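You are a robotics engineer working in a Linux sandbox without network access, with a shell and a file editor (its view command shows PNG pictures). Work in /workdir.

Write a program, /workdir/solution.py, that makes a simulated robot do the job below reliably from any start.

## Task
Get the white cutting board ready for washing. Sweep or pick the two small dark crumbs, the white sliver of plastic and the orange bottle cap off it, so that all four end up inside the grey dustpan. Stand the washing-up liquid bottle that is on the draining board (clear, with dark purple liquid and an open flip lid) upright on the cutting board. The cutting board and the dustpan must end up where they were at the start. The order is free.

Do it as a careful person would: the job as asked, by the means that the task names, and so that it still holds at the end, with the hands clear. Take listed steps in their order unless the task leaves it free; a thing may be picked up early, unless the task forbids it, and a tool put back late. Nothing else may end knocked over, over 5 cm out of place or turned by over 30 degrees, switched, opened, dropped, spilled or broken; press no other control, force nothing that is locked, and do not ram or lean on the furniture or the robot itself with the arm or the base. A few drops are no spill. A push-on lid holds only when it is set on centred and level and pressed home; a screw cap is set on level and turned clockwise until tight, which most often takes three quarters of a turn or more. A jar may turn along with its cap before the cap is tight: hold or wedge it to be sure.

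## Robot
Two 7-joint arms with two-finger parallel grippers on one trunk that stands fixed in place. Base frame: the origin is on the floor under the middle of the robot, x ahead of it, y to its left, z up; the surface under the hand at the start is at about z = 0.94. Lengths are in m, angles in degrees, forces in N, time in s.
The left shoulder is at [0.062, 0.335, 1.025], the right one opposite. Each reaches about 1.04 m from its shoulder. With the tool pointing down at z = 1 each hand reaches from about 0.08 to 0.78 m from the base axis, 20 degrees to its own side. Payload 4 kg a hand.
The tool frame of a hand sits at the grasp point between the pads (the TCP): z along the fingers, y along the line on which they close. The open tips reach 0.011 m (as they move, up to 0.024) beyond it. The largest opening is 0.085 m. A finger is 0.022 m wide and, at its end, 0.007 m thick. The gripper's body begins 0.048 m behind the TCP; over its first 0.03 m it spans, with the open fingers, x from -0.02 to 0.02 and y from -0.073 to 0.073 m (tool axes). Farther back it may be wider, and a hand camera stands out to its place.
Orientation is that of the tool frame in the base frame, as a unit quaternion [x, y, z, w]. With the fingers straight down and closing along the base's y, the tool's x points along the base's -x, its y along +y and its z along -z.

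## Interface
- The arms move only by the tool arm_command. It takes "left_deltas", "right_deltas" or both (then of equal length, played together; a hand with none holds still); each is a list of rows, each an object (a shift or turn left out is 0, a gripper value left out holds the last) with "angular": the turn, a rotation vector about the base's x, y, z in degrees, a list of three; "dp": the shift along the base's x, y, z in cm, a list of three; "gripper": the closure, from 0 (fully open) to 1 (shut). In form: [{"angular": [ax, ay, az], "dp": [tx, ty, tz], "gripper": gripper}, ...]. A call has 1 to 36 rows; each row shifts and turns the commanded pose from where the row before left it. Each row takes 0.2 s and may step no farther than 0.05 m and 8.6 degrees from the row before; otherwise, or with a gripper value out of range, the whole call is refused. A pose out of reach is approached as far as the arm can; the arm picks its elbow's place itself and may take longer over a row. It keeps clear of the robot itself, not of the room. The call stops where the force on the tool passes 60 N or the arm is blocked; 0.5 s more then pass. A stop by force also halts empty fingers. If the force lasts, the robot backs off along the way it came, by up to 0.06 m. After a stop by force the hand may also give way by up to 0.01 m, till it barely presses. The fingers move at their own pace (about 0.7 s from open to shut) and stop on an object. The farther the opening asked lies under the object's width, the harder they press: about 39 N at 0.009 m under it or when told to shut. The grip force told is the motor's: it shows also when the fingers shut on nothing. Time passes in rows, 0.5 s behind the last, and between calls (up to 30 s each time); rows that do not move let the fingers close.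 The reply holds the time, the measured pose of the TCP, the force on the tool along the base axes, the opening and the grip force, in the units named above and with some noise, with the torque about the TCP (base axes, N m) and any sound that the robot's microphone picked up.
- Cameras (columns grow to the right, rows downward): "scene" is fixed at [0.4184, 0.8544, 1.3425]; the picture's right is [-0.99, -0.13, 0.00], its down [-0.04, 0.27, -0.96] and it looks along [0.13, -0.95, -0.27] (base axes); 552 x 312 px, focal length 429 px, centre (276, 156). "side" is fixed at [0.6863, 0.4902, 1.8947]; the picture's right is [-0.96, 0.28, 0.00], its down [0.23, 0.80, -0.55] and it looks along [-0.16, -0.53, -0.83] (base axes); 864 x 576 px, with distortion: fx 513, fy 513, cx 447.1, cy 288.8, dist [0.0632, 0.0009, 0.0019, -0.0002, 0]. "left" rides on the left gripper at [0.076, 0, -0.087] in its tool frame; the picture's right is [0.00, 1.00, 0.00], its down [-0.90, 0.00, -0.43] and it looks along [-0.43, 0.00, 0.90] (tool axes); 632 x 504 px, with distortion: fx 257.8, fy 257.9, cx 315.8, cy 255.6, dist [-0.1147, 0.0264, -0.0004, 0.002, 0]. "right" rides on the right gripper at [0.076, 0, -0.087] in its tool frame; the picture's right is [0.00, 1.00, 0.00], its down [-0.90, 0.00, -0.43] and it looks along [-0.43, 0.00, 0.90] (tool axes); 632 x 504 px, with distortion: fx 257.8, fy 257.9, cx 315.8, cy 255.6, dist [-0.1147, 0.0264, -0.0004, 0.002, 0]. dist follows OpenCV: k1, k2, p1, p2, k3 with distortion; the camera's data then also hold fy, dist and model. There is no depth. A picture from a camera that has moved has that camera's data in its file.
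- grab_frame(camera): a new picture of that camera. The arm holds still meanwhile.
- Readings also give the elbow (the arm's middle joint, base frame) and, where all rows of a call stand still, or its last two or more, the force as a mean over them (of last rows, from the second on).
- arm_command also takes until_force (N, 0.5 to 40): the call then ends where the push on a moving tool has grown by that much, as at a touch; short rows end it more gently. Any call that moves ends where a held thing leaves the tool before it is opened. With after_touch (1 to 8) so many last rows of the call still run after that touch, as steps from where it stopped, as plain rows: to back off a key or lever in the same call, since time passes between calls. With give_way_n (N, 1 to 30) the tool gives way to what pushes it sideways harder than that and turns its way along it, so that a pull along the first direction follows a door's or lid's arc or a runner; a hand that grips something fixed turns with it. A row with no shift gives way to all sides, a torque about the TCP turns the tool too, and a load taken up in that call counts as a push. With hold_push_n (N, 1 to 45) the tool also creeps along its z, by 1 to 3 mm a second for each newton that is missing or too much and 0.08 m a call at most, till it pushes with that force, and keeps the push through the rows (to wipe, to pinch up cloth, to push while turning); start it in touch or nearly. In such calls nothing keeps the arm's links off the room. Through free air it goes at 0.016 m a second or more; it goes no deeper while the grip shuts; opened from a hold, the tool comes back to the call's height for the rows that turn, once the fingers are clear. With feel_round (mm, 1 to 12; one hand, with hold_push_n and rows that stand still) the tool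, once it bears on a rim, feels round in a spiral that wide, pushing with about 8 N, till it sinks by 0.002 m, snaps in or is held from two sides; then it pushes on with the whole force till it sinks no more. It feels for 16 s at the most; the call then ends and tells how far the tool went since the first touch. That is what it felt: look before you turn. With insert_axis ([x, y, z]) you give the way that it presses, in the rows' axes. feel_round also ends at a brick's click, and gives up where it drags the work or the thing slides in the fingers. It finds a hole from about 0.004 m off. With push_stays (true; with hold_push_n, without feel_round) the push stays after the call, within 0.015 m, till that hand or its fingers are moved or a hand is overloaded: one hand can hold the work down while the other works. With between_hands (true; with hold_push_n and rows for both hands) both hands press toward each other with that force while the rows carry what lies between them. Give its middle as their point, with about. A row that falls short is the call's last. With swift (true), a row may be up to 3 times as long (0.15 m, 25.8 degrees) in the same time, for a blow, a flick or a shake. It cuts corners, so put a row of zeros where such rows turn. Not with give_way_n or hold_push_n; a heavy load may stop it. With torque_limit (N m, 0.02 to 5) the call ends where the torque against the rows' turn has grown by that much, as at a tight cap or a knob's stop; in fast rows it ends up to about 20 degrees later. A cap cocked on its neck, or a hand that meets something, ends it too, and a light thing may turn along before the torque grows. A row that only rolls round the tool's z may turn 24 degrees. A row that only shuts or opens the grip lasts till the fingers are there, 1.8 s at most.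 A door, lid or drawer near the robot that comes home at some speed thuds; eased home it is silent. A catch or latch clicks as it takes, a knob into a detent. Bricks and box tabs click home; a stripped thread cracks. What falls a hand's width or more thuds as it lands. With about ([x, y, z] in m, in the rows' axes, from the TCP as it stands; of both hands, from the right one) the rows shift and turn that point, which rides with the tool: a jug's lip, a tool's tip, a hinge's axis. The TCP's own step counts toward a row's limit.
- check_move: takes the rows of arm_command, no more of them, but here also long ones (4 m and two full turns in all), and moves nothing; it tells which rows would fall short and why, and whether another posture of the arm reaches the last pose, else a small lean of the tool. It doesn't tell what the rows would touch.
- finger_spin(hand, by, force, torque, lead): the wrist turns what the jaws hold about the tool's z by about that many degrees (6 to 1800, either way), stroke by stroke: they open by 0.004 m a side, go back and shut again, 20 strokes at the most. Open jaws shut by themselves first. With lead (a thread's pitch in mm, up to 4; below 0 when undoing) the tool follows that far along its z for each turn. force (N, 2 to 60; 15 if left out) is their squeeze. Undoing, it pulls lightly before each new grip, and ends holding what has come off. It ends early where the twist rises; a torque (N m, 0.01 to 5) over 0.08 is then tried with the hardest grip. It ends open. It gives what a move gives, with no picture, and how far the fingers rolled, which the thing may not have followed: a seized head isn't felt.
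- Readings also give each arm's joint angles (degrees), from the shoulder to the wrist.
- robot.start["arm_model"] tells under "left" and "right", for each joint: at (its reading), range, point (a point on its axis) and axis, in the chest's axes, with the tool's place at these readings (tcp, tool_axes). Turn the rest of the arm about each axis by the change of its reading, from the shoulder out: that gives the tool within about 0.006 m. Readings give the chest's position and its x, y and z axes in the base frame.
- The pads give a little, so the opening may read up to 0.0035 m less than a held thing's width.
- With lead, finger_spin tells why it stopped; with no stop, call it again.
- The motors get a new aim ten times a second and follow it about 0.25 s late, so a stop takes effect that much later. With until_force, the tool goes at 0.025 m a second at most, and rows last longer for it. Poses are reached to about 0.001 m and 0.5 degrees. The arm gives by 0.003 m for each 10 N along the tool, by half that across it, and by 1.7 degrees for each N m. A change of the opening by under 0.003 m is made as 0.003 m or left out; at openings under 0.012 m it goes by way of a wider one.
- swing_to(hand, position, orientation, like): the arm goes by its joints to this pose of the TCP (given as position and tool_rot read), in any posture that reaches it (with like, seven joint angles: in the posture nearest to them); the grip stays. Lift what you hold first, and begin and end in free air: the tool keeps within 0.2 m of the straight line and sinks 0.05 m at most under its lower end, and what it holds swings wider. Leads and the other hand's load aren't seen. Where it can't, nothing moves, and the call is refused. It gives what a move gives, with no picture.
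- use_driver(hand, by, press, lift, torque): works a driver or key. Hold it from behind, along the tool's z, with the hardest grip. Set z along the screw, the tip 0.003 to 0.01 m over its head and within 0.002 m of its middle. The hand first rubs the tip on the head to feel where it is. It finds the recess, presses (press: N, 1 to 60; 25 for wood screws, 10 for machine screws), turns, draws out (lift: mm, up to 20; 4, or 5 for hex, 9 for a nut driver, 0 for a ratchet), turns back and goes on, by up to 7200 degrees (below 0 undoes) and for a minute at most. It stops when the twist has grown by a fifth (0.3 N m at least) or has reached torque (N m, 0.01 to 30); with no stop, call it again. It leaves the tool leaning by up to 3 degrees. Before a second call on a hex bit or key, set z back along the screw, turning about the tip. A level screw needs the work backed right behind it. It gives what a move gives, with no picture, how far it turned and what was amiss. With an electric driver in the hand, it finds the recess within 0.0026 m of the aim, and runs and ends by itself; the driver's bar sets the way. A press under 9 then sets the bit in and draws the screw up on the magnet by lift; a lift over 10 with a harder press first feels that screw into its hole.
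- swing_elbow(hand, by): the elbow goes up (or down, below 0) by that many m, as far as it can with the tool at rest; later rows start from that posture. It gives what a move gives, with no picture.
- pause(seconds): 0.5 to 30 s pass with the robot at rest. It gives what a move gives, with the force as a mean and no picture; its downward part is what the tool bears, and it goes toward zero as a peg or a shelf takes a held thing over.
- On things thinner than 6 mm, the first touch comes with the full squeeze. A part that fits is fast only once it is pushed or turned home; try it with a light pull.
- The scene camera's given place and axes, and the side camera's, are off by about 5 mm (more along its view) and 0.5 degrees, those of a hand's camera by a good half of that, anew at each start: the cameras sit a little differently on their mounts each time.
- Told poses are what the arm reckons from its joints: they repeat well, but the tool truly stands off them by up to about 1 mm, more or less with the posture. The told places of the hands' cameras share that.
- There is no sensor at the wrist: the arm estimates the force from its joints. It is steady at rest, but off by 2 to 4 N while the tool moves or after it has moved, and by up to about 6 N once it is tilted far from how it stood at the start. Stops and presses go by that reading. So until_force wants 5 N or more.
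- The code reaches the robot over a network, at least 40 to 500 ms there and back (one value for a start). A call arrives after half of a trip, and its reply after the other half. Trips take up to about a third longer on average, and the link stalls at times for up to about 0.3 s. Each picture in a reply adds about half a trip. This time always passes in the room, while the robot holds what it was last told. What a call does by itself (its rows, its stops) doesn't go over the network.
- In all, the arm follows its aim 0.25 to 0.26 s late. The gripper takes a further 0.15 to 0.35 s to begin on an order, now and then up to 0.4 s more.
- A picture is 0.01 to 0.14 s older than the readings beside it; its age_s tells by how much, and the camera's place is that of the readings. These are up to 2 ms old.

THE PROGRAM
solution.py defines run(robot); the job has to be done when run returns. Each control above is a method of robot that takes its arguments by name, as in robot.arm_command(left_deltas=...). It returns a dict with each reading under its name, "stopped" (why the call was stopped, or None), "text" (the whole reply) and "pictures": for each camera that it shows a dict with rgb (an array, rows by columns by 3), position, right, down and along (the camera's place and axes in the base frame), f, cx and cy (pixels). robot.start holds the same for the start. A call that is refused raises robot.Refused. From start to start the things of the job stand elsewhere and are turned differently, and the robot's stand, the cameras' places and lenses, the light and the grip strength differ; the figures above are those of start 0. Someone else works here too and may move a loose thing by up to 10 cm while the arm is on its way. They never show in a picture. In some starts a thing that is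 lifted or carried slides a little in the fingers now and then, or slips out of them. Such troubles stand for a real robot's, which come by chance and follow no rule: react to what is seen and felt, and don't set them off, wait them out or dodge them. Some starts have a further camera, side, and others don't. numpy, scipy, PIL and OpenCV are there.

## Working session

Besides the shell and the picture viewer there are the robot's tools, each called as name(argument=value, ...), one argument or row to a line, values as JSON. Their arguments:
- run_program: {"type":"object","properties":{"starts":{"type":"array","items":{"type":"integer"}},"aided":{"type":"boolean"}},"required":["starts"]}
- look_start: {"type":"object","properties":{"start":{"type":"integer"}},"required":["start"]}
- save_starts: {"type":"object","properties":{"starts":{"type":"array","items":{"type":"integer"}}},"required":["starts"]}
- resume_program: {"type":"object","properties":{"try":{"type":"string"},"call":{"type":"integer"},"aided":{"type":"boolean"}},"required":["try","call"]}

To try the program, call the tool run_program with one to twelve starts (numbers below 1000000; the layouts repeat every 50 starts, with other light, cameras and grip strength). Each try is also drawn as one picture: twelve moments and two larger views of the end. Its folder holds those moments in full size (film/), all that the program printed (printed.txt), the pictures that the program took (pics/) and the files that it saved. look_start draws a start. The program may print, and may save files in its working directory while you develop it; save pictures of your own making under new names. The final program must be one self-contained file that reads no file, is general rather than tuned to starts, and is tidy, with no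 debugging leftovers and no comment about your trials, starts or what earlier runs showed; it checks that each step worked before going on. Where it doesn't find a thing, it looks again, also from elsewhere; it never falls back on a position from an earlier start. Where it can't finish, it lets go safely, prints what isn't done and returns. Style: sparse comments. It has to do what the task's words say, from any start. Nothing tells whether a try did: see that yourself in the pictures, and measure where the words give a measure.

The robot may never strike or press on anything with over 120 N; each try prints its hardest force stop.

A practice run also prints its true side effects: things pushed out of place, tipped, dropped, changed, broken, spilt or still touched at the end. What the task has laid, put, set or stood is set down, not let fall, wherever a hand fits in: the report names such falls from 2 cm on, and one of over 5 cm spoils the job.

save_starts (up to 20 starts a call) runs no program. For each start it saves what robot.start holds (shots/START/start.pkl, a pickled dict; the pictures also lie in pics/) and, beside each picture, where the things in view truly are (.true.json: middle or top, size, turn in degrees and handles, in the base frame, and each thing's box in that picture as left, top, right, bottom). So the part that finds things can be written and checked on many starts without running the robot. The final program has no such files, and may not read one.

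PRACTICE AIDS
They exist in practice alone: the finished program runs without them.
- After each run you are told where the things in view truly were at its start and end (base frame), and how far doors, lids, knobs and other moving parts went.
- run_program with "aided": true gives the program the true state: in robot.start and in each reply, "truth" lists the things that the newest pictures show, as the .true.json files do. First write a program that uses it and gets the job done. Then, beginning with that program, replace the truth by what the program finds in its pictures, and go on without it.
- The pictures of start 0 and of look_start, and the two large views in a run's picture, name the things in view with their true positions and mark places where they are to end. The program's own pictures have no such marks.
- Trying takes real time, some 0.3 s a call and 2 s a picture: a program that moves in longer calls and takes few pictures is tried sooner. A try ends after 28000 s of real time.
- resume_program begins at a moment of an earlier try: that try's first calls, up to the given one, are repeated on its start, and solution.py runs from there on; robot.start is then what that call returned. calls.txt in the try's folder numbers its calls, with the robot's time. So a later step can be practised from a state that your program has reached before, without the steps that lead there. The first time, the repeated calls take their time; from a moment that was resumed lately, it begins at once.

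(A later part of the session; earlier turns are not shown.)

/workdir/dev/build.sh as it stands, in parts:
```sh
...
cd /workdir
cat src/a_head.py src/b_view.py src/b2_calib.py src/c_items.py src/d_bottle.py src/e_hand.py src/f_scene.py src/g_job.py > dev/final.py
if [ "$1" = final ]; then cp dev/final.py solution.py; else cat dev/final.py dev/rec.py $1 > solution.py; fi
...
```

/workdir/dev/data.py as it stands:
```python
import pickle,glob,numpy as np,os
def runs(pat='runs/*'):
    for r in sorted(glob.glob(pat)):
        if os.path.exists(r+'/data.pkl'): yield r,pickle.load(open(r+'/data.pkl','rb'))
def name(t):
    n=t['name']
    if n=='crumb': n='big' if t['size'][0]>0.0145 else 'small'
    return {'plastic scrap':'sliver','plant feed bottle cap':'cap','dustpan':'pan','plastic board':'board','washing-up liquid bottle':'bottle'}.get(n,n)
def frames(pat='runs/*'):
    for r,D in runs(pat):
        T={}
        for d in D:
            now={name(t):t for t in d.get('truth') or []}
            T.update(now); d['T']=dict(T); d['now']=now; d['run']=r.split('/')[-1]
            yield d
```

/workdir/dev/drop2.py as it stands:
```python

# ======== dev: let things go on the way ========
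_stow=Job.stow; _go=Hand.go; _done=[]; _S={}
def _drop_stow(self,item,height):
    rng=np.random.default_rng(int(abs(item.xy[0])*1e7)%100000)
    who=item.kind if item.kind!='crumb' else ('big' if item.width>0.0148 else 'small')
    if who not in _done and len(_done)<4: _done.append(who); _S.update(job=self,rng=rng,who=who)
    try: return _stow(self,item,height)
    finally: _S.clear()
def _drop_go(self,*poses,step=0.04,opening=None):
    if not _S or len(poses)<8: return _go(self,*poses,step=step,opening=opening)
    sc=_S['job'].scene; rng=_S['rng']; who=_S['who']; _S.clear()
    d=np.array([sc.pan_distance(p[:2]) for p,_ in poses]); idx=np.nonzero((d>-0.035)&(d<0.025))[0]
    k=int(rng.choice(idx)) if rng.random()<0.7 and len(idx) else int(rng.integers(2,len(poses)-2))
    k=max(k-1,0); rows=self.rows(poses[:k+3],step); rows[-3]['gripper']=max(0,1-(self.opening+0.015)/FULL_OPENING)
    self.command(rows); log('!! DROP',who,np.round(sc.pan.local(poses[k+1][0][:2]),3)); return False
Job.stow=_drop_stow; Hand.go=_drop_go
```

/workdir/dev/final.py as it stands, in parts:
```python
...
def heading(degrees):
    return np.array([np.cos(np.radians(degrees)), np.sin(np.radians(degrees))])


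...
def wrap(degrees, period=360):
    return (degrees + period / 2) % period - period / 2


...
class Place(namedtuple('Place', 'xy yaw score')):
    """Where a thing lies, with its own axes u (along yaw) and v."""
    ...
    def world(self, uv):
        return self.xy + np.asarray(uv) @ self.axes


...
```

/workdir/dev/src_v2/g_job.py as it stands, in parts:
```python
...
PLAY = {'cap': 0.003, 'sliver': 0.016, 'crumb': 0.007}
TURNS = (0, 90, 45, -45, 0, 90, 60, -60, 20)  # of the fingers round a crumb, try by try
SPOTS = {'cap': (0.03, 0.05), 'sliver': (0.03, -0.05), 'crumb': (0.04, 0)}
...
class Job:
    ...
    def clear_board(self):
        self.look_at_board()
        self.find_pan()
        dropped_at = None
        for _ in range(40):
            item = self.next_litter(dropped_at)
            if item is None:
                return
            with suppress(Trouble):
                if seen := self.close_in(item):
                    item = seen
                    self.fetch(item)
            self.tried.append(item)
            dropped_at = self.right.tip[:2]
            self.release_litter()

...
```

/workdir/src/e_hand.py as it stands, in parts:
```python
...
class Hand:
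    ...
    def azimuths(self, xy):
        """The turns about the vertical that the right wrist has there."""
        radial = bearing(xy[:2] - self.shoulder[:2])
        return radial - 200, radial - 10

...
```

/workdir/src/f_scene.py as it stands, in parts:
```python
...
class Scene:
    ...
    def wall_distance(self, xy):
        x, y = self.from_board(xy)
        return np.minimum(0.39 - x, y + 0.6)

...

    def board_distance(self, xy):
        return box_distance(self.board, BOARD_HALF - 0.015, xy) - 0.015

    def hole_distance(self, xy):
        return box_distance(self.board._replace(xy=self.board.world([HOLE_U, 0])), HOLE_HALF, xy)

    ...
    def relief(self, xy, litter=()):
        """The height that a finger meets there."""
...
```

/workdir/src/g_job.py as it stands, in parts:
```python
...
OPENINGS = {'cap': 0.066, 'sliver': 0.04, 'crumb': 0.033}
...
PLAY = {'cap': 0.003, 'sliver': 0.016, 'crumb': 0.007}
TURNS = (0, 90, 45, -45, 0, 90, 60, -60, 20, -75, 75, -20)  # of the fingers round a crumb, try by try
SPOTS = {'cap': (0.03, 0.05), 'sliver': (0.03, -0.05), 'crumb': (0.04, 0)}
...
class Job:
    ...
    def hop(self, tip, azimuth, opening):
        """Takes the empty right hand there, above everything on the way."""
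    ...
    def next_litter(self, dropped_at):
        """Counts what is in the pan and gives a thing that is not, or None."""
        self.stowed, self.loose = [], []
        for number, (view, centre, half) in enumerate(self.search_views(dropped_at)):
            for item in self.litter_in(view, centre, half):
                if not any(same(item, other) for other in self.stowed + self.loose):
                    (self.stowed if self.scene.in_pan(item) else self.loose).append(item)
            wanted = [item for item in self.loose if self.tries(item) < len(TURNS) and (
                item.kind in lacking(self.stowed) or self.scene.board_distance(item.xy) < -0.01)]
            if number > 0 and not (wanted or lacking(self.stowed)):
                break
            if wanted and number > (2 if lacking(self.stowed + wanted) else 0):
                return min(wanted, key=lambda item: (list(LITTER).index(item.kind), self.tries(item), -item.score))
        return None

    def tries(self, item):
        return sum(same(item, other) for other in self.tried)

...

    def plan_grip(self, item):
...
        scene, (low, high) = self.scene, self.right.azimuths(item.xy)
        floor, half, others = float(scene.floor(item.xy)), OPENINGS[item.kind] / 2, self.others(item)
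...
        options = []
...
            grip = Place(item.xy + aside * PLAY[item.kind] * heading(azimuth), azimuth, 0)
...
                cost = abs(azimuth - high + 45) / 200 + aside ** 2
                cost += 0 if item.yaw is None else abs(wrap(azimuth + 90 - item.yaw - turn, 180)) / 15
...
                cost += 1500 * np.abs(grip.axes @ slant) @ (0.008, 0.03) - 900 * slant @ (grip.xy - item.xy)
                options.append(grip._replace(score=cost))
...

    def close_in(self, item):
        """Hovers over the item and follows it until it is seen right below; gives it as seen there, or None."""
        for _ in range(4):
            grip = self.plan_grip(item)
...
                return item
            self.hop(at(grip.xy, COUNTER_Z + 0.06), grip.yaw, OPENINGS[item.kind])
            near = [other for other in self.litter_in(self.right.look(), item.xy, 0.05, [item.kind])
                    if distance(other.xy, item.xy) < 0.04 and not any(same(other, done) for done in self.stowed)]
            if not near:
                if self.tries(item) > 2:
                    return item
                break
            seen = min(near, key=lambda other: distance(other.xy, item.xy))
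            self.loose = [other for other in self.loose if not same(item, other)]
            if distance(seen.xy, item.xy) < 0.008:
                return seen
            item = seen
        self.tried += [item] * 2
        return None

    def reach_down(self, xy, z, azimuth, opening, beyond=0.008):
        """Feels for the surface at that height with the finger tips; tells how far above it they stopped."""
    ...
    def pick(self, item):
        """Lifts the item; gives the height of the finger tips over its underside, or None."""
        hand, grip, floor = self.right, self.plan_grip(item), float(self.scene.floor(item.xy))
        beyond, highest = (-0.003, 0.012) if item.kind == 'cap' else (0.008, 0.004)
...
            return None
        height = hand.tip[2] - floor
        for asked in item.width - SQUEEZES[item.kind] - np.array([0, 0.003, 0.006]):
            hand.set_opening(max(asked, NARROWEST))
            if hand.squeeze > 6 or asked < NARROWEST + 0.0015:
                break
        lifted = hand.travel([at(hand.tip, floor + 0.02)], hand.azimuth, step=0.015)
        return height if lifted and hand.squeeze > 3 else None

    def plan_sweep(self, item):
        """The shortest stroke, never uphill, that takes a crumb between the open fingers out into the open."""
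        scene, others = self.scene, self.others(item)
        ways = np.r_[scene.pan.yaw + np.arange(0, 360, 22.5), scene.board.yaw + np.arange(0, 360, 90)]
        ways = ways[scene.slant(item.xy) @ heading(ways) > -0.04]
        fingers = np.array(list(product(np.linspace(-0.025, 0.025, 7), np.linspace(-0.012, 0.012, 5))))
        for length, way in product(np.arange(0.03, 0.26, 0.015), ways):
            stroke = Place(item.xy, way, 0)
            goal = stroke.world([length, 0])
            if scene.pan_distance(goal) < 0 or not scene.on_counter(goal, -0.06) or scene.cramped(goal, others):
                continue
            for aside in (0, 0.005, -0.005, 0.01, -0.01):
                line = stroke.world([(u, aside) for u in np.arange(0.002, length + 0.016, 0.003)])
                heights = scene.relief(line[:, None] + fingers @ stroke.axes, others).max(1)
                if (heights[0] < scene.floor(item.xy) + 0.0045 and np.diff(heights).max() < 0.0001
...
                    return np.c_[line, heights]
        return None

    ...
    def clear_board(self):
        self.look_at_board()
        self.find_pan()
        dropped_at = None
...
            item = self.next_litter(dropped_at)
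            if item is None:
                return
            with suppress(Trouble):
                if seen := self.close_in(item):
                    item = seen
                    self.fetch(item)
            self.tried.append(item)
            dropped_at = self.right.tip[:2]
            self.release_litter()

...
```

```bash
cd /workdir; for s in 55 57 61 66 69 78; do echo == $s; cut -c1-400 runs/019_start$s/exp.txt; done
```

```text
== 55
big took 1 r0.63  [196, 6]/5 P [42, 0]/5 | pan [ 0.683 -0.381]
big took 1 r0.46  [135, 164]/129 P [40, 2]/129 | pan [ 0.688 -0.383]
big took 1 r0.63  [176, -2]/156 NS [176, -2]/156 SW45 [207, -2]/159 P [49, 0]/5 | pan [ 0.689 -0.384]
big took 1 r0.41  [25, 209]/159 P [41, -1]/156 | pan [ 0.689 -0.385]
big took 1 r0.57  [177, 61]/129 SW45 [207, 61]/129 P [41, 1]/129 | pan [ 0.696 -0.386]
big took 1 r0.66  [157, -30]/159 SW60 [196, -32]/159 P [40, -4]/159 | pan [ 0.696 -0.388]
== 57
big took 1 r0.71  [193, -177]/5 P [195, -185]/4 P [38, 4]/9 | pan [ 0.591 -0.297]
big took 1 r0.46  [164, 67]/1 SW60 [206, 64]/9 P [41, 1]/9 | pan [ 0.59  -0.298]
big took 2 r0.60  [162, -77]/9 SW60 [186, -52]/9 SW45 [196, -24]/9 P [40, 0]/9 | pan [ 0.599 -0.298]
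big took 1 r0.46  [172, 74]/9 SW45 [203, 82]/9 P [37, 1]/8 | pan [ 0.605 -0.297]
big took 1 r0.58  [165, -57]/124 SW90 [194, 3]/128 P [40, -1]/129 | pan [ 0.612 -0.299]
big took 1 r0.64  [134, -117]/6 NS [134, -117]/6 P [165, -118]/13 NS [165, -118]/13 SW45 [165, -124]/14 P [161, -130]/20 P [161, -131]/16 SW75 [141, -132]/9 SW240 [109, -120]/9 | pan [ 0.59 -0.39]
== 61
small took 1 r0.53  [147, -59]/8 SW75 [200, -40]/2 P [41, -1]/3 | pan [ 0.715 -0.37 ]
small took 1 r0.52  [165, -62]/7 SW60 [204, -60]/2 P [41, 0]/3 | pan [ 0.713 -0.375]
small took 1 r0.50  [169, -18]/165 NS [169, -18]/165 SW45 [194, -21]/173 P [43, -3]/32 | pan [ 0.713 -0.381]
small took 1 r0.47  [174, 113]/9 NS [174, 113]/9 SW60 [177, 121]/9 SW45 [168, 139]/173 SW45 [195, 137]/173 P [194, 137]/173 P [41, -1]/173 | pan [ 0.714 -0.38 ]
small took 2 r0.49  [182, -35]/32 SW45 [213, -40]/3 P [40, -1]/3 | pan [ 0.729 -0.389]
small took 1 r0.52  [137, 19]/9 SW75 [157, 27]/21 SW60 [196, 27]/3 P [40, -2]/33 | pan [ 0.729 -0.39 ]
== 66
small took 1 r0.68  [201, -112]/173 P [201, -110]/173 P [40, 1]/173 | pan [ 0.518 -0.344]
small took 1 r0.54  [162, 52]/174 SW60 [203, 51]/173 P [203, 50]/173 P [39, 1]/173 | pan [ 0.521 -0.346]
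small took 2 r0.64  [179, -73]/173 SW45 [207, -76]/173 P [208, -76]/173 P [41, 2]/174 | pan [ 0.508 -0.344]
small took 2 r0.51  [140, 84]/122 SW90 [175, 66]/173 SW45 [203, 70]/173 P [203, 70]/173 P [43, 1]/174 | pan [ 0.517 -0.351]
small took 2 r0.54  [169, 73]/166 SW45 [188, 72]/173 SW45 [201, 43]/173 P [36, 2]/177 | pan [ 0.516 -0.356]
small took 1 r0.61  [180, -36]/176 SW45 [206, -28]/176 P [465, 240]/33 TROUBLE there is no room for [465, 240]/33 TROUBLE there is no room for [465, 240]/33 TROUBLE there is no room for [465, 240]/33 TROUBLE there is no room for [465, 240]/33 TROUBLE there is no room for [465, 240]/33 TROUBLE there is no room for [465, 240]/33 TROUBLE there is no room for [465, 240]/33 TROUBLE there is no room for
== 69
big took 1 r0.45  [203, -19]/129 P [40, 1]/129 | pan [ 0.682 -0.369]
big took 1 r0.45  [169, 46]/6 SW45 [197, 46]/5 P [42, 0]/5 | pan [ 0.686 -0.372]
big took 2 r0.48  [157, 2]/5 SW60 [204, -3]/160 P [205, -4]/160 P [36, 0]/160 | pan [ 0.695 -0.375]
big took 2 r0.48  [153, 10]/159 SW60 [199, 11]/160 P [200, 9]/160 P [194, 9]/160 P [41, 3]/160 | pan [ 0.701 -0.378]
big took 2 r0.50  [165, -50]/6 SW45 [196, -53]/6 P [41, 0]/7 | pan [ 0.705 -0.378]
big took 1 r0.45  [143, 104]/133 P [150, 108]/127 NS [150, 108]/127 SW75 [170, 117]/160 SW60 [168, 120]/127 SW45 [160, 145]/127 SW45 [189, 143]/151 P [39, 1]/127 | pan [ 0.705 -0.379]
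== 78
big took 1 r0.40  [28, 170]/129 P [42, 1]/129 | pan [ 0.629 -0.373]
big took 1 r0.53  [161, 2]/167 SW60 [201, 6]/160 P [37, 7]/5 | pan [ 0.627 -0.375]
big took 1 r0.50  [172, 27]/10 SW45 [203, 28]/5 P [42, 2]/5 | pan [ 0.626 -0.378]
big took 2 r0.49  [155, 37]/17 SW60 [199, 35]/5 P [42, 1]/5 | pan [ 0.632 -0.383]
big took 1 r0.53  [169, 0]/129 SW45 [198, 2]/129 P [42, 1]/129 | pan [ 0.63  -0.385]
big took 1 r0.57  [170, -39]/5 SW45 [201, -41]/5 P [42, 1]/5 | pan [ 0.63  -0.385]
```

```bash
cd /workdir; python - <<'E'
p='src/g_job.py'; s=open(p).read()
a=s.index('    def plan_grip('); b=s.index('    def close_in(')
s=s[:a]+'''    def plan_grip(self, item):
        """Place and azimuth for the fingers, so that they come down beside the item and close on nothing else."""
        scene, (low, high) = self.scene, self.right.azimuths(item.xy)
        floor, half, others = float(scene.floor(item.xy)), OPENINGS[item.kind] / 2, self.others(item)
        jaws = np.array(list(product((-0.008, 0, 0.008), np.linspace(-half - 0.005, half + 0.005, 13))))
        around = np.array(list(product(np.linspace(-0.013, 0.013, 7), np.linspace(-half - 0.01, half + 0.01, 15))))
        body = np.array([*product((-0.1, -0.05, 0.04), (-0.05, 0, 0.05)), (0, -0.08), (0, 0.08)])
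        is_crumb = item.kind == 'crumb'
        turn, slant = is_crumb * TURNS[self.tries(item) % len(TURNS)], is_crumb * scene.slant(item.xy)
        options = []
        for azimuth, aside in product(np.arange(low, high, 3), np.linspace(-1, 1, 5)):
            grip = Place(item.xy + aside * PLAY[item.kind] * heading(azimuth), azimuth, 0)
            if scene.has_room(grip.world(body)) and scene.relief(grip.world(jaws)).max() < floor + 0.0055:
                cost = abs(azimuth - high + 45) / 200 + aside ** 2
                cost += 0 if item.yaw is None else abs(wrap(azimuth + 90 - item.yaw - turn, 180)) / 15
                cost += 100 * np.mean(scene.relief(grip.world(around), others) > floor + 0.004)
                cost += 1500 * np.abs(grip.axes @ slant) @ (0.008, 0.03) - 900 * slant @ (grip.xy - item.xy)
                options.append(grip._replace(score=cost))
        return min(options, key=lambda grip: grip.score, default=None)

'''+s[b:]
s=s.replace('''            grip = self.plan_grip(item)
            self.hop(''','''            grip = self.plan_grip(item)
            if grip is None:
                return item
            self.hop(''')
s=s.replace('''        if self.reach_down(grip.xy, floor, grip.yaw, OPENINGS[item.kind], beyond) > highest:''','''        if grip is None or self.reach_down(grip.xy, floor, grip.yaw, OPENINGS[item.kind], beyond) > highest:''')
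s=s.replace("self.tries(item) < len(TURNS) and","self.tries(item) < len(TURNS) and")
s=s.replace("TURNS = (0, 90, 45, -45, 0, 90, 60, -60, 20)","TURNS = (0, 90, 45, -45, 0, 90, 60, -60, 20, -75, 75, -20)")
s=s.replace("for _ in range(40):","for _ in range(50):")
s=s.replace("and scene.hole_distance(line).min() > 0.02 and scene.wall_distance(line).min() > 0.05):","and scene.hole_distance(line).min() > 0.02 and scene.has_room(line, 0.09)):")
open(p,'w').write(s)
p='src/f_scene.py'; s=open(p).read()
s=s.replace('''    def board_distance(''','''    def has_room(self, points, margin=0):
        """Whether the hand's body can be over these places without meeting a wall or the bottle."""
        clear = self.bottle is None or np.linalg.norm(points - self.bottle.xy, axis=1).min() > 0.055 + margin
        return clear and self.wall_distance(points).min() > margin

    def board_distance(''')
open(p,'w').write(s)
E
dev/build.sh dev/drop2.py; sed -n '/def close_in/,/def plan_sweep/p' src/g_job.py; cat src/d_bottle.py
```

```text
    def close_in(self, item):
        """Hovers over the item and follows it until it is seen right below; gives it as seen there, or None."""
        for _ in range(4):
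            grip = self.plan_grip(item)
            if grip is None:
                return item
            self.hop(at(grip.xy, COUNTER_Z + 0.06), grip.yaw, OPENINGS[item.kind])
            near = [other for other in self.litter_in(self.right.look(), item.xy, 0.05, [item.kind])
                    if distance(other.xy, item.xy) < 0.04 and not any(same(other, done) for done in self.stowed)]
            if not near:
                if self.tries(item) > 2:
                    return item
                break
            seen = min(near, key=lambda other: distance(other.xy, item.xy))
            self.loose = [other for other in self.loose if not same(item, other)]
            if distance(seen.xy, item.xy) < 0.008:
                return seen
            item = seen
        self.tried += [item] * 2
        return None

    def reach_down(self, xy, z, azimuth, opening, beyond=0.008):
        """Feels for the surface at that height with the finger tips; tells how far above it they stopped."""
        hand = self.right
        if abs(azimuth - hand.azimuth) > 15 or abs(opening - hand.opening) > 0.005:
            self.hop(at(xy, hand.tip[2]), azimuth, opening)
        hand.travel([at(xy, z + 0.035), at(xy, z + 0.028)], azimuth, step=0.02)
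        hand.touch_down(hand.tip[2] - z + beyond)
        return hand.tip[2] - low_corner(hand.rotation, hand.opening) - z

    def pick(self, item):
        """Lifts the item; gives the height of the finger tips over its underside, or None."""
        hand, grip, floor = self.right, self.plan_grip(item), float(self.scene.floor(item.xy))
        beyond, highest = (-0.003, 0.012) if item.kind == 'cap' else (0.008, 0.004)
        if grip is None or self.reach_down(grip.xy, floor, grip.yaw, OPENINGS[item.kind], beyond) > highest:
            return None
        height = hand.tip[2] - floor
        for asked in item.width - SQUEEZES[item.kind] - np.array([0, 0.003, 0.006]):
            hand.set_opening(max(asked, NARROWEST))
            if hand.squeeze > 6 or asked < NARROWEST + 0.0015:
                break
        lifted = hand.travel([at(hand.tip, floor + 0.02)], hand.azimuth, step=0.015)
        return height if lifted and hand.squeeze > 3 else None

    def plan_sweep(self, item):
# ---------------------------------------------------------------- bottle

BOTTLE_HALF = np.array([0.0325, 0.021])
LIQUID, LABEL = (0.004, 0.098), (0.028, 0.114)


def purple(view):
    """How much each pixel looks like the liquid, from 0 to 1; reflections wash its colour out."""
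    log = np.log(cv2.GaussianBlur(view.rgb, (0, 0), 1.0) + 8)
    red, green, blue = np.moveaxis(log - np.median(log[view.free > 0], axis=0), 2, 0)
    hue = np.clip((blue - green) / 0.14, 0, 1) * (red - green > -0.04)
    return hue * np.clip((-green - 0.15) / 0.35, 0, 1) * view.free, (blue - green > 0.17) & (red - green > 0.02)


def liquid_shape(view, place, foot, corner, shape):
    """What is seen of the liquid in a bottle that stands there, drawn into a window of the picture."""
    def ring(angles):
        return np.c_[np.cos(np.radians(angles)), np.sin(np.radians(angles))]

    def draw(unit, heights, value):
        xy = place.world(unit * BOTTLE_HALF)
        pixels = view.project(np.vstack([np.c_[xy, np.full(len(xy), foot + z)] for z in heights])) - corner
        pixels = np.round(np.clip(pixels, -1000, 2000) * 16).astype(np.int32).reshape(2, -1, 2)
        contour = cv2.convexHull(np.vstack(pixels)) if value else np.vstack([pixels[0], pixels[1][::-1]])
        cv2.fillPoly(canvas, [contour], value, cv2.LINE_AA, 4)

    canvas = np.zeros(shape, np.uint8)
    draw(ring(np.arange(0, 360, 20)), LIQUID, 255)
    label = ring(np.linspace(220, 322, 12))
    facing = np.sum((place.local(view.origin) - label * BOTTLE_HALF) * label / BOTTLE_HALF, axis=1) > 0
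    if facing.sum() > 1:
        draw(label[facing], LABEL, 0)
    return canvas / 255


def find_bottle(view, foot, allowed):
    """Fits the bottle to each purple patch; the score is the overlap of the two."""
    liquid, vivid = purple(view)
    seeds = ndimage.binary_opening(vivid & (liquid > 0.8))
    best = None
    patches = blobs(cv2.dilate(seeds.astype(np.uint8), disc(15)))
    for patch in sorted(patches, key=lambda patch: -(patch & seeds).sum())[:4]:
        rows, cols = np.nonzero(patch & seeds)
        ray = view.rays([[cols.mean(), rows.mean()]])[0]
        guess = view.origin + ray * (foot + np.mean(LIQUID) - view.origin[2]) / min(ray[2], -0.05)
        if len(rows) < 12 or not allowed(guess[:2]):
            continue
        margin = int(0.11 * view.focal[0] / np.linalg.norm(guess - view.origin))
        top, left = max(int(rows.mean()) - margin, 0), max(int(cols.mean()) - margin, 0)
        window = np.s_[top:int(rows.mean()) + margin, left:int(cols.mean()) + margin]
        gain = (liquid[window] - 0.3) * view.free[window]

        def drawn(x):
            return liquid_shape(view, Place(x[:2] / 1000, x[2], 0), foot, (left, top), gain.shape)

        starts = [np.array([*guess[:2] * 1000, yaw]) for yaw in range(0, 360, 45)]
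        fit = min((minimize(lambda x: -np.sum(drawn(x) * gain), x, method='Nelder-Mead', options={
            'initial_simplex': np.vstack([x, x + np.diag([15, 15, 25])]), 'xatol': 0.7, 'fatol': 1}) for x in starts),
            key=lambda fit: fit.fun)
        shape = drawn(fit.x)
        band = cv2.dilate(shape, disc(0.2 * margin)) - shape
        score = np.sum(shape * liquid[window]) / (np.sum(shape) + np.sum(band * liquid[window]) + 1)
        if best is None or score > best.score:
            best = Place(fit.x[:2] / 1000, fit.x[2] % 360, float(score))
    return best


def liquid_dip(view, bottle_xy):
    """Slope of the line of sight down to the far edge of the liquid's surface in a held bottle."""
    liquid, _ = purple(view)
    col = int(view.project(at(bottle_xy, view.origin[2] - 0.1))[0])
    band = ndimage.grey_opening(liquid[:, col - 25:col + 26], size=(9, 9))
    rows = np.nonzero((band > 0.3).mean(1) > 0.4)[0]
    if len(rows) < 5:
        return None
    ray = view.rays([[col, rows[0]]])[0]
    return -ray[2] / np.hypot(ray[0], ray[1])


SPONGE_HALF = np.array([0.047, 0.032])


def find_sponge(view, centre):
    top = TopView(view, centre, 0.4, COUNTER_Z + 0.032, 0.003)
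    red, green, blue = np.moveaxis(top.log - np.median(top.log[top.seen], axis=0), 2, 0)
    for blob in blobs(ndimage.binary_opening(top.seen & (green - red > 0.25) & (green - blue > 0.05))):
        xy, yaw, length, breadth = spread(top.xy[blob])
        if 0.06 < length < 0.14 and 0.04 < breadth < 0.1:
            return Place(xy, yaw, 1)
    return None
```

run_program(
  starts=[163,168,169,170,171,173,174,175,177,178],
  aided=true,
)

```text
start 163: the program ran to its end; ended at 292 s after 191 calls; force stops 0; side effects: none; picture: runs/020_start163/film.png
truly, at the start (base frame, m): crumb middle [0.483, 0.14, 0.954], turned -90.0 degrees; dustpan middle [0.668, -0.313, 0.972], turned -155.0 degrees; crumb middle [0.461, 0.08, 0.954], turned -90.0 degrees; plastic scrap middle [0.47, 0.0, 0.955], turned -90.0 degrees; plant feed bottle cap middle [0.56, 0.11, 0.963], turned -90.0 degrees; washing-up liquid bottle middle [0.732, 0.317, 1.041], turned 151.0 degrees; plastic board middle [0.5, 0.08, 0.945], turned -90.0 degrees; washing-up liquid bottle cap middle [0.732, 0.317, 1.143], turned 151.0 degrees; sponge middle [0.71, 0.08, 0.956]; washing-up liquid bottle flip lid middle [0.746, 0.342, 1.146], turned to 176.0 degrees (shut 0.0, open 185.0)
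truly, at the end (base frame, m): crumb middle [0.533, -0.253, 0.947], turned -85.0 degrees; dustpan middle [0.668, -0.313, 0.972], turned -155.0 degrees; plastic scrap middle [0.619, -0.278, 0.948], turned 161.0 degrees; plant feed bottle cap middle [0.664, -0.371, 0.956], turned -177.0 degrees; washing-up liquid bottle middle [0.503, 0.098, 1.052], turned 108.0 degrees; plastic board middle [0.5, 0.08, 0.945], turned -90.0 degrees; washing-up liquid bottle cap middle [0.503, 0.098, 1.154], turned 108.0 degrees; washing-up liquid bottle flip lid middle [0.53, 0.107, 1.157], turned to 176.2 degrees (shut 0.0, open 185.0); sponge middle [0.71, 0.08, 0.956]; kitchen light switch middle [0.885, 0.091, 1.281], turned to 5.0 degrees (shut -5.0, open 5.0)
truly, parts that move: washing-up liquid bottle flip lid turns from 0 (shut) to 185 (open) degrees: 176 at the start, 176 to 176.2 on the way, 176.2 at the end; kitchen light switch turns from -5 (shut) to 5 (open) degrees: 5 at the start, 5 to 5 on the way, 5 at the end; tap lever turns from 0 (shut) to 26 (open) degrees: -0 at the start, -0 to -0 on the way, -0 at the end; tap temperature swivel turns from -45 (shut) to 45 (open) degrees: 0 at the start, 0 to 0 on the way, 0 at the end; tap spout turns from -75 (shut) to 75 (open) degrees: -27.8 at the start, -27.8 to -27.8 on the way, -27.8 at the end
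t 291.7 pics 63

start 168: the program ran to its end; ended at 354 s after 194 calls; force stops 0; side effects: none; picture: runs/020_start168/film.png
truly, at the start (base frame, m): crumb middle [0.482, 0.09, 0.954], turned -90.0 degrees; dustpan middle [0.726, -0.394, 0.972], turned 154.0 degrees; crumb middle [0.461, 0.03, 0.954], turned -90.0 degrees; plastic scrap middle [0.469, -0.05, 0.955], turned -90.0 degrees; plant feed bottle cap middle [0.56, 0.06, 0.963], turned -90.0 degrees; washing-up liquid bottle middle [0.816, 0.189, 1.041], turned -148.0 degrees; plastic board middle [0.5, 0.03, 0.945], turned -90.0 degrees
truly, at the end (base frame, m): crumb middle [0.687, -0.372, 0.946], turned 139.0 degrees; dustpan middle [0.726, -0.394, 0.972], turned 154.0 degrees; plastic scrap middle [0.724, -0.337, 0.948], turned -89.0 degrees; plant feed bottle cap middle [0.68, -0.427, 0.956], turned -111.0 degrees; washing-up liquid bottle middle [0.504, 0.044, 1.052], turned 165.0 degrees; plastic board middle [0.5, 0.03, 0.945], turned -90.0 degrees; washing-up liquid bottle flip lid middle [0.511, 0.072, 1.157], turned to 176.2 degrees (shut 0.0, open 185.0); washing-up liquid bottle cap middle [0.504, 0.044, 1.154], turned 165.0 degrees; sponge middle [0.71, 0.03, 0.956]; kitchen light switch middle [0.885, 0.041, 1.281], turned to 5.0 degrees (shut -5.0, open 5.0)
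truly, parts that move: washing-up liquid bottle flip lid turns from 0 (shut) to 185 (open) degrees: 176 at the start, 176 to 176.2 on the way, 176.2 at the end; kitchen light switch turns from -5 (shut) to 5 (open) degrees: 5 at the start, 5 to 5 on the way, 5 at the end; tap lever turns from 0 (shut) to 26 (open) degrees: -0 at the start, -0 to -0 on the way, -0 at the end; tap temperature swivel turns from -45 (shut) to 45 (open) degrees: 0 at the start, 0 to 0 on the way, 0 at the end; tap spout turns from -75 (shut) to 75 (open) degrees: -27.8 at the start, -27.8 to -27.8 on the way, -27.8 at the end
t 354.0 pics 59

start 169: the program ran to its end; ended at 482 s after 268 calls; force stops 0; side effects: none; picture: runs/020_start169/film.png
truly, at the start (base frame, m): crumb middle [0.482, 0.09, 0.954], turned -90.0 degrees; dustpan middle [0.682, -0.369, 0.972], turned 154.0 degrees; crumb middle [0.461, 0.03, 0.954], turned -90.0 degrees; plastic scrap middle [0.469, -0.05, 0.955], turned -90.0 degrees; plant feed bottle cap middle [0.56, 0.06, 0.963], turned -90.0 degrees; washing-up liquid bottle middle [0.457, 0.253, 1.041], turned -48.0 degrees; plastic board middle [0.5, 0.03, 0.945], turned -90.0 degrees; washing-up liquid bottle flip lid middle [0.436, 0.234, 1.146], turned to 176.0 degrees (shut 0.0, open 185.0); washing-up liquid bottle cap middle [0.457, 0.253, 1.143], turned -48.0 degrees; sponge middle [0.71, 0.03, 0.956]
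truly, at the end (base frame, m): crumb middle [0.641, -0.348, 0.946], turned 120.0 degrees; dustpan middle [0.682, -0.369, 0.972], turned 154.0 degrees; crumb middle [0.611, -0.359, 0.947], turned -87.0 degrees; plastic scrap middle [0.679, -0.315, 0.948], turned -97.0 degrees; plant feed bottle cap middle [0.638, -0.401, 0.956], turned -103.0 degrees; washing-up liquid bottle middle [0.502, 0.052, 1.052], turned -45.0 degrees; plastic board middle [0.501, 0.03, 0.945], turned -90.0 degrees; washing-up liquid bottle flip lid middle [0.482, 0.031, 1.157], turned to 176.2 degrees (shut 0.0, open 185.0); washing-up liquid bottle cap middle [0.502, 0.052, 1.154], turned -45.0 degrees; sponge middle [0.71, 0.03, 0.956]; kitchen light switch middle [0.885, 0.041, 1.281], turned to 5.0 degrees (shut -5.0, open 5.0)
truly, parts that move: washing-up liquid bottle flip lid turns from 0 (shut) to 185 (open) degrees: 176 at the start, 176 to 176.2 on the way, 176.2 at the end; kitchen light switch turns from -5 (shut) to 5 (open) degrees: 5 at the start, 5 to 5 on the way, 5 at the end; tap spout turns from -75 (shut) to 75 (open) degrees: -27.8 at the start, -27.8 to -27.8 on the way, -27.8 at the end; tap lever turns from 0 (shut) to 26 (open) degrees: -0 at the start, -0 to -0 on the way, -0 at the end; tap temperature swivel turns from -45 (shut) to 45 (open) degrees: 0 at the start, 0 to 0 on the way, 0 at the end
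t 481.7 pics 90

start 170: the program ran to its end; ended at 361 s after 193 calls; force stops 0; side effects: none; picture: runs/020_start170/film.png
truly, at the start (base frame, m): crumb middle [0.432, 0.09, 0.954], turned -90.0 degrees; dustpan middle [0.652, -0.406, 0.972], turned 143.0 degrees; crumb middle [0.411, 0.03, 0.954], turned -90.0 degrees; plastic scrap middle [0.419, -0.05, 0.955], turned -90.0 degrees; plant feed bottle cap middle [0.51, 0.06, 0.963], turned -90.0 degrees; washing-up liquid bottle middle [0.745, 0.264, 1.041], turned 0.0 degrees; plastic board middle [0.45, 0.03, 0.945], turned -90.0 degrees; washing-up liquid bottle flip lid middle [0.745, 0.235, 1.146], turned to 176.0 degrees (shut 0.0, open 185.0); washing-up liquid bottle cap middle [0.745, 0.264, 1.143], turned 0.0 degrees; sponge middle [0.66, 0.03, 0.956]
truly, at the end (base frame, m): crumb middle [0.631, -0.4, 0.947], turned -81.0 degrees; dustpan middle [0.652, -0.406, 0.972], turned 143.0 degrees; plastic scrap middle [0.663, -0.357, 0.948], turned -94.0 degrees; plant feed bottle cap middle [0.58, -0.399, 0.956], turned -109.0 degrees; washing-up liquid bottle middle [0.451, 0.047, 1.052], turned -59.0 degrees; plastic board middle [0.45, 0.03, 0.945], turned -90.0 degrees; washing-up liquid bottle cap middle [0.451, 0.047, 1.154], turned -59.0 degrees; washing-up liquid bottle flip lid middle [0.427, 0.033, 1.157], turned to 176.2 degrees (shut 0.0, open 185.0); sponge middle [0.66, 0.03, 0.956]; kitchen light switch middle [0.835, 0.041, 1.281], turned to 5.0 degrees (shut -5.0, open 5.0); tap lever middle [0.699, 0.514, 1.25], turned to -0.0 degrees (shut 0.0, open 26.0)
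truly, parts that move: washing-up liquid bottle flip lid turns from 0 (shut) to 185 (open) degrees: 176 at the start, 176 to 176.2 on the way, 176.2 at the end; tap lever turns from 0 (shut) to 26 (open) degrees: -0 at the start, -0 to -0 on the way, -0 at the end; tap spout turns from -75 (shut) to 75 (open) degrees: -27.8 at the start, -27.8 to -27.8 on the way, -27.8 at the end; kitchen light switch turns from -5 (shut) to 5 (open) degrees: 5 at the start, 5 to 5 on the way, 5 at the end; tap temperature swivel turns from -45 (shut) to 45 (open) degrees: 0 at the start, 0 to 0 on the way, 0 at the end
t 361.0 pics 60

start 171: the program ran to its end; ended at 513 s after 296 calls; force stops 0; side effects: none; picture: runs/020_start171/film.png
truly, at the start (base frame, m): crumb middle [0.482, 0.09, 0.954], turned -90.0 degrees; dustpan middle [0.714, -0.39, 0.972], turned 178.0 degrees; crumb middle [0.461, 0.03, 0.954], turned -90.0 degrees; plastic scrap middle [0.469, -0.05, 0.955], turned -90.0 degrees; plant feed bottle cap middle [0.56, 0.06, 0.963], turned -90.0 degrees; washing-up liquid bottle middle [0.436, 0.323, 1.041], turned -101.0 degrees; plastic board middle [0.5, 0.03, 0.945], turned -90.0 degrees; washing-up liquid bottle flip lid middle [0.408, 0.328, 1.146], turned to 176.0 degrees (shut 0.0, open 185.0); washing-up liquid bottle cap middle [0.436, 0.323, 1.143], turned -101.0 degrees; sponge middle [0.71, 0.03, 0.956]
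truly, at the end (base frame, m): crumb middle [0.673, -0.389, 0.946], turned -143.0 degrees; dustpan middle [0.714, -0.39, 0.972], turned 178.0 degrees; plastic scrap middle [0.614, -0.294, 0.95], turned -21.0 degrees; plant feed bottle cap middle [0.559, -0.264, 0.957], turned -95.0 degrees; washing-up liquid bottle middle [0.502, 0.054, 1.052], turned -102.0 degrees; plastic board middle [0.5, 0.03, 0.945], turned -90.0 degrees; washing-up liquid bottle flip lid middle [0.474, 0.06, 1.157], turned to 176.2 degrees (shut 0.0, open 185.0); washing-up liquid bottle cap middle [0.502, 0.054, 1.154], turned -102.0 degrees; sponge middle [0.71, 0.03, 0.956]; kitchen light switch middle [0.885, 0.041, 1.281], turned to 5.0 degrees (shut -5.0, open 5.0)
truly, parts that move: washing-up liquid bottle flip lid turns from 0 (shut) to 185 (open) degrees: 176 at the start, 176 to 176.2 on the way, 176.2 at the end; kitchen light switch turns from -5 (shut) to 5 (open) degrees: 5 at the start, 5 to 5 on the way, 5 at the end; tap lever turns from 0 (shut) to 26 (open) degrees: -0 at the start, -0 to -0 on the way, -0 at the end; tap temperature swivel turns from -45 (shut) to 45 (open) degrees: 0 at the start, 0 to 0 on the way, 0 at the end; tap spout turns from -75 (shut) to 75 (open) degrees: -27.8 at the start, -27.8 to -27.8 on the way, -27.8 at the end
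Not done: a cap is not seen in the dustpan.
t 512.5 pics 113

start 173: the program ran to its end; ended at 307 s after 194 calls; force stops 0; side effects: none; picture: runs/020_start173/film.png
truly, at the start (base frame, m): crumb middle [0.532, 0.09, 0.954], turned -90.0 degrees; dustpan middle [0.614, -0.362, 0.972], turned 15.0 degrees; crumb middle [0.511, 0.03, 0.954], turned -90.0 degrees; plastic scrap middle [0.519, -0.05, 0.955], turned -90.0 degrees; plant feed bottle cap middle [0.61, 0.06, 0.963], turned -90.0 degrees; washing-up liquid bottle middle [0.715, 0.196, 1.041], turned 16.0 degrees; plastic board middle [0.55, 0.03, 0.945], turned -90.0 degrees; washing-up liquid bottle cap middle [0.715, 0.196, 1.143], turned 16.0 degrees; washing-up liquid bottle flip lid middle [0.723, 0.168, 1.146], turned to 176.0 degrees (shut 0.0, open 185.0)
truly, at the end (base frame, m): crumb middle [0.662, -0.346, 0.947], turned -73.0 degrees; dustpan middle [0.614, -0.362, 0.972], turned 15.0 degrees; plastic scrap middle [0.656, -0.404, 0.948], turned -87.0 degrees; plant feed bottle cap middle [0.628, -0.305, 0.956], turned -92.0 degrees; washing-up liquid bottle middle [0.552, 0.047, 1.052], turned -14.0 degrees; plastic board middle [0.55, 0.03, 0.945], turned -90.0 degrees; washing-up liquid bottle cap middle [0.552, 0.047, 1.154], turned -14.0 degrees; washing-up liquid bottle flip lid middle [0.545, 0.02, 1.157], turned to 176.1 degrees (shut 0.0, open 185.0); sponge middle [0.76, 0.03, 0.956]; kitchen light switch middle [0.935, 0.041, 1.281], turned to 5.0 degrees (shut -5.0, open 5.0)
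truly, parts that move: washing-up liquid bottle flip lid turns from 0 (shut) to 185 (open) degrees: 176 at the start, 176 to 176.1 on the way, 176.1 at the end; kitchen light switch turns from -5 (shut) to 5 (open) degrees: 5 at the start, 5 to 5 on the way, 5 at the end; tap lever turns from 0 (shut) to 26 (open) degrees: -0 at the start, -0 to -0 on the way, -0 at the end; tap temperature swivel turns from -45 (shut) to 45 (open) degrees: 0 at the start, 0 to 0 on the way, 0 at the end; tap spout turns from -75 (shut) to 75 (open) degrees: -27.8 at the start, -27.8 to -27.8 on the way, -27.8 at the end
t 307.4 pics 57

start 174: the program ran to its end; ended at 325 s after 186 calls; force stops 0; side effects: none; picture: runs/020_start174/film.png
truly, at the start (base frame, m): crumb middle [0.532, 0.09, 0.954], turned -90.0 degrees; dustpan middle [0.61, -0.397, 0.972], turned 176.0 degrees; crumb middle [0.511, 0.03, 0.954], turned -90.0 degrees; plastic scrap middle [0.519, -0.05, 0.955], turned -90.0 degrees; plant feed bottle cap middle [0.61, 0.06, 0.963], turned -90.0 degrees; washing-up liquid bottle middle [0.752, 0.316, 1.041], turned 38.0 degrees; plastic board middle [0.55, 0.03, 0.945], turned -90.0 degrees; washing-up liquid bottle cap middle [0.752, 0.316, 1.143], turned 38.0 degrees
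truly, at the end (base frame, m): crumb middle [0.572, -0.396, 0.947], turned -126.0 degrees; dustpan middle [0.61, -0.397, 0.972], turned 176.0 degrees; crumb middle [0.538, -0.406, 0.946], turned -105.0 degrees; plastic scrap middle [0.515, -0.309, 0.95], turned -6.0 degrees; plant feed bottle cap middle [0.576, -0.447, 0.956], turned -90.0 degrees; washing-up liquid bottle middle [0.551, 0.047, 1.052], turned -6.0 degrees; plastic board middle [0.55, 0.03, 0.945], turned -90.0 degrees; washing-up liquid bottle cap middle [0.551, 0.047, 1.154], turned -6.0 degrees; washing-up liquid bottle flip lid middle [0.548, 0.018, 1.157], turned to 176.2 degrees (shut 0.0, open 185.0); sponge middle [0.76, 0.03, 0.956]; kitchen light switch middle [0.935, 0.041, 1.281], turned to 5.0 degrees (shut -5.0, open 5.0)
truly, parts that move: washing-up liquid bottle flip lid turns from 0 (shut) to 185 (open) degrees: 176 at the start, 176 to 176.2 on the way, 176.2 at the end; kitchen light switch turns from -5 (shut) to 5 (open) degrees: 5 at the start, 5 to 5 on the way, 5 at the end; tap lever turns from 0 (shut) to 26 (open) degrees: -0 at the start, -0 to -0 on the way, -0 at the end; tap temperature swivel turns from -45 (shut) to 45 (open) degrees: 0 at the start, 0 to 0 on the way, 0 at the end; tap spout turns from -75 (shut) to 75 (open) degrees: -27.8 at the start, -27.8 to -27.8 on the way, -27.8 at the end
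t 324.5 pics 57

start 175: the program ran to its end; ended at 532 s after 292 calls; force stops 0; side effects: none; picture: runs/020_start175/film.png
truly, at the start (base frame, m): crumb middle [0.482, 0.09, 0.954], turned -90.0 degrees; dustpan middle [0.528, -0.39, 0.972], turned 25.0 degrees; crumb middle [0.461, 0.03, 0.954], turned -90.0 degrees; plastic scrap middle [0.469, -0.05, 0.955], turned -90.0 degrees; plant feed bottle cap middle [0.56, 0.06, 0.963], turned -90.0 degrees; washing-up liquid bottle middle [0.693, 0.34, 1.041], turned -74.0 degrees; plastic board middle [0.5, 0.03, 0.945], turned -90.0 degrees; washing-up liquid bottle flip lid middle [0.665, 0.332, 1.146], turned to 176.0 degrees (shut 0.0, open 185.0); washing-up liquid bottle cap middle [0.693, 0.34, 1.143], turned -74.0 degrees; sponge middle [0.71, 0.03, 0.956]
truly, at the end (base frame, m): crumb middle [0.596, -0.365, 0.947], turned 26.0 degrees; dustpan middle [0.528, -0.39, 0.972], turned 25.0 degrees; crumb middle [0.567, -0.386, 0.946], turned -139.0 degrees; plastic scrap middle [0.557, -0.438, 0.948], turned -86.0 degrees; plant feed bottle cap middle [0.535, -0.333, 0.956], turned -94.0 degrees; washing-up liquid bottle middle [0.503, 0.047, 1.052], turned -117.0 degrees; plastic board middle [0.5, 0.03, 0.945], turned -90.0 degrees; washing-up liquid bottle flip lid middle [0.478, 0.06, 1.157], turned to 176.2 degrees (shut 0.0, open 185.0); washing-up liquid bottle cap middle [0.503, 0.047, 1.154], turned -117.0 degrees; sponge middle [0.71, 0.03, 0.956]; kitchen light switch middle [0.885, 0.041, 1.281], turned to 5.0 degrees (shut -5.0, open 5.0); tap lever middle [0.749, 0.514, 1.25], turned to -0.0 degrees (shut 0.0, open 26.0)
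truly, parts that move: washing-up liquid bottle flip lid turns from 0 (shut) to 185 (open) degrees: 176 at the start, 176 to 176.2 on the way, 176.2 at the end; kitchen light switch turns from -5 (shut) to 5 (open) degrees: 5 at the start, 5 to 5 on the way, 5 at the end; tap lever turns from 0 (shut) to 26 (open) degrees: -0 at the start, -0 to -0 on the way, -0 at the end; tap temperature swivel turns from -45 (shut) to 45 (open) degrees: 0 at the start, 0 to 0 on the way, 0 at the end; tap spout turns from -75 (shut) to 75 (open) degrees: -27.8 at the start, -27.8 to -27.8 on the way, -27.8 at the end
t 531.6 pics 97

start 177: the program ran to its end; ended at 606 s after 337 calls; force stops 0; side effects: none; picture: runs/020_start177/film.png
truly, at the start (base frame, m): crumb middle [0.483, 0.14, 0.954], turned -90.0 degrees; dustpan middle [0.686, -0.296, 0.972], turned -168.0 degrees; crumb middle [0.461, 0.08, 0.954], turned -90.0 degrees; plastic scrap middle [0.47, 0.0, 0.955], turned -90.0 degrees; plant feed bottle cap middle [0.56, 0.11, 0.963], turned -90.0 degrees; washing-up liquid bottle middle [0.792, 0.223, 1.041], turned 66.0 degrees; plastic board middle [0.5, 0.08, 0.945], turned -90.0 degrees; sponge middle [0.71, 0.08, 0.956]
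truly, at the end (base frame, m): crumb middle [0.58, -0.257, 0.95], turned -60.0 degrees; dustpan middle [0.686, -0.296, 0.972], turned -168.0 degrees; crumb middle [0.655, -0.304, 0.946], turned 80.0 degrees; plastic scrap middle [0.656, -0.254, 0.948], turned -11.0 degrees; plant feed bottle cap middle [0.574, -0.266, 0.956], turned 69.0 degrees; washing-up liquid bottle middle [0.505, 0.099, 1.052], turned 20.0 degrees; plastic board middle [0.501, 0.08, 0.945], turned -90.0 degrees; washing-up liquid bottle cap middle [0.505, 0.099, 1.154], turned 20.0 degrees; washing-up liquid bottle flip lid middle [0.515, 0.072, 1.157], turned to 176.2 degrees (shut 0.0, open 185.0); sponge middle [0.71, 0.08, 0.956]; kitchen light switch middle [0.885, 0.091, 1.281], turned to 5.0 degrees (shut -5.0, open 5.0)
truly, parts that move: washing-up liquid bottle flip lid turns from 0 (shut) to 185 (open) degrees: 176 at the start, 176 to 176.2 on the way, 176.2 at the end; kitchen light switch turns from -5 (shut) to 5 (open) degrees: 5 at the start, 5 to 5 on the way, 5 at the end; tap spout turns from -75 (shut) to 75 (open) degrees: -27.8 at the start, -27.8 to -27.8 on the way, -27.8 at the end; tap lever turns from 0 (shut) to 26 (open) degrees: -0 at the start, -0 to -0 on the way, -0 at the end; tap temperature swivel turns from -45 (shut) to 45 (open) degrees: 0 at the start, 0 to 0 on the way, 0 at the end
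Not done: a crumb is not seen in the dustpan.
t 605.5 pics 121

start 178: the program ran to its end; ended at 292 s after 190 calls; force stops 0; side effects: none; picture: runs/020_start178/film.png
truly, at the start (base frame, m): crumb middle [0.432, 0.09, 0.954], turned -90.0 degrees; dustpan middle [0.629, -0.373, 0.972], turned 109.0 degrees; crumb middle [0.411, 0.03, 0.954], turned -90.0 degrees; plastic scrap middle [0.419, -0.05, 0.955], turned -90.0 degrees; plant feed bottle cap middle [0.51, 0.06, 0.963], turned -90.0 degrees; washing-up liquid bottle middle [0.782, 0.216, 1.041], turned -44.0 degrees; plastic board middle [0.45, 0.03, 0.945], turned -90.0 degrees; sponge middle [0.66, 0.03, 0.956]; washing-up liquid bottle flip lid middle [0.762, 0.195, 1.146], turned to 176.0 degrees (shut 0.0, open 185.0); washing-up liquid bottle cap middle [0.782, 0.216, 1.143], turned -44.0 degrees
truly, at the end (base frame, m): crumb middle [0.615, -0.337, 0.947], turned -76.0 degrees; dustpan middle [0.63, -0.384, 0.972], turned 110.0 degrees; crumb middle [0.628, -0.374, 0.946], turned -56.0 degrees; plastic scrap middle [0.668, -0.341, 0.948], turned -89.0 degrees; plant feed bottle cap middle [0.575, -0.374, 0.956], turned -81.0 degrees; washing-up liquid bottle middle [0.45, 0.05, 1.052], turned -100.0 degrees; plastic board middle [0.45, 0.03, 0.945], turned -90.0 degrees; washing-up liquid bottle flip lid middle [0.422, 0.055, 1.157], turned to 176.2 degrees (shut 0.0, open 185.0); washing-up liquid bottle cap middle [0.45, 0.05, 1.154], turned -100.0 degrees; sponge middle [0.66, 0.03, 0.956]; kitchen light switch middle [0.835, 0.041, 1.281], turned to 5.0 degrees (shut -5.0, open 5.0)
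truly, parts that move: washing-up liquid bottle flip lid turns from 0 (shut) to 185 (open) degrees: 176 at the start, 176 to 176.2 on the way, 176.2 at the end; tap lever turns from 0 (shut) to 26 (open) degrees: -0 at the start, -0 to -0 on the way, -0 at the end; tap spout turns from -75 (shut) to 75 (open) degrees: -27.8 at the start, -27.8 to -27.8 on the way, -27.8 at the end; kitchen light switch turns from -5 (shut) to 5 (open) degrees: 5 at the start, 5 to 5 on the way, 5 at the end; tap temperature swivel turns from -45 (shut) to 45 (open) degrees: 0 at the start, 0 to 0 on the way, 0 at the end
t 291.9 pics 58
```

```bash
cd /workdir; python dev/check.py 020 | cut -c1-420
```

```text
start163 OK  board 0/0 pan 0/0 g 17,21,23,23,11,16,16 lost 0 notseen 0 search 9 carry ['0'] !! DROP cap [0.0430 -0.1140] !! DROP sliver [0.0080 -0.1410] !! DROP big [0.0720 -0.0920] !! DROP small [0.1000 -0.3510]
start168 OK  board 0/0 pan 0/0 g 17,17,22,29,13,17,16,19 lost 0 notseen 0 search 1 carry ['0'] !! DROP cap [0.1860 -0.0680] !! DROP sliver [0.2600 -0.2190] !! DROP big [0.1750 -0.1210] !! DROP small [0.4050 -0.1530]
start169 OK  board 1/0 pan 0/0 g 17,16,20,10,16,14,17,x,x,x,x,x,x,x,x,18 lost 0 notseen 0 search 13 carry ['0'] !! DROP cap [0.2270 -0.2160] !! DROP sliver [0.1230 -0.1300] !! DROP big [0.1410 -0.0380] !! DROP small [0.2440 -0.0750]
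start170 OK  board 0/0 pan 0/0 g 20,20,11,20,12,11,10 lost 0 notseen 0 search 3 carry ['0'] !! DROP cap [0.0610 0.0340] !! DROP sliver [0.1760 -0.1180] !! DROP big [0.3820 -0.2200] !! DROP small [0.1430 -0.0680]
start171 BAD {'cap': [159, -121], 'sliver': [103, -92], 'big': [41, 0], 'small': [8, -9]} board 0/0 pan 0/0 g 16,x,x,x,x,x,x,x,x,x,x,x,x,18,11,10,13,x,16 lost 0 notseen 0 search 26 carry ['0'] !! DROP cap [0.1360 -0.1030] !! DROP sliver [0.0550 -0.1040] !! DROP big [0.1790 -0.0980] !! DROP small [0.1900 -0.1130] Not done: a cap is not seen in the dustpan.
start173 OK  board 0/0 pan 0/0 g 28,24,32,24,16,15,20,22 lost 0 notseen 0 search 0 carry ['0'] !! DROP cap [0.0890 0.1390] !! DROP sliver [0.0990 0.2690] !! DROP big [0.0570 0.3880] !! DROP small [0.0770 0.2410]
start174 OK  board 0/0 pan 0/0 g 23,23,24,14,14,18,4 lost 0 notseen 0 search 1 carry ['0'] !! DROP cap [0.1040 -0.1340] !! DROP sliver [0.0590 -0.1040] !! DROP big [0.1360 -0.1220] !! DROP small [0.1320 -0.1350]
start175 OK  board 0/0 pan 0/0 g 28,29,29,14,x,18,17,6,28 lost 1 notseen 1 search 22 carry ['0'] !! DROP cap [0.1510 0.0810] !! DROP sliver [0.1770 0.1290] !! DROP big [0.1500 0.0500] !! DROP small [0.1760 0.0710]
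start177 OK  board 1/0 pan 0/0 g 30,39,19,20,21,x,x,x,26,39 lost 3 notseen 3 search 44 carry ['0.006'] !! DROP cap [0.0800 -0.0930] !! DROP sliver [0.0420 -0.1450] !! DROP big [0.1540 -0.1190] !! DROP small [0.1560 -0.0890] Not done: a crumb is not seen in the dustpan.
start178 OK  board 0/0 pan 11/1 g 20,22,23,21,12,10,12,11 lost 0 notseen 0 search 0 carry ['0'] !! DROP cap [0.1360 0.0300] !! DROP sliver [0.3300 -0.0140] !! DROP big [0.1870 -0.0290] !! DROP small [0.3890 -0.0050]
```

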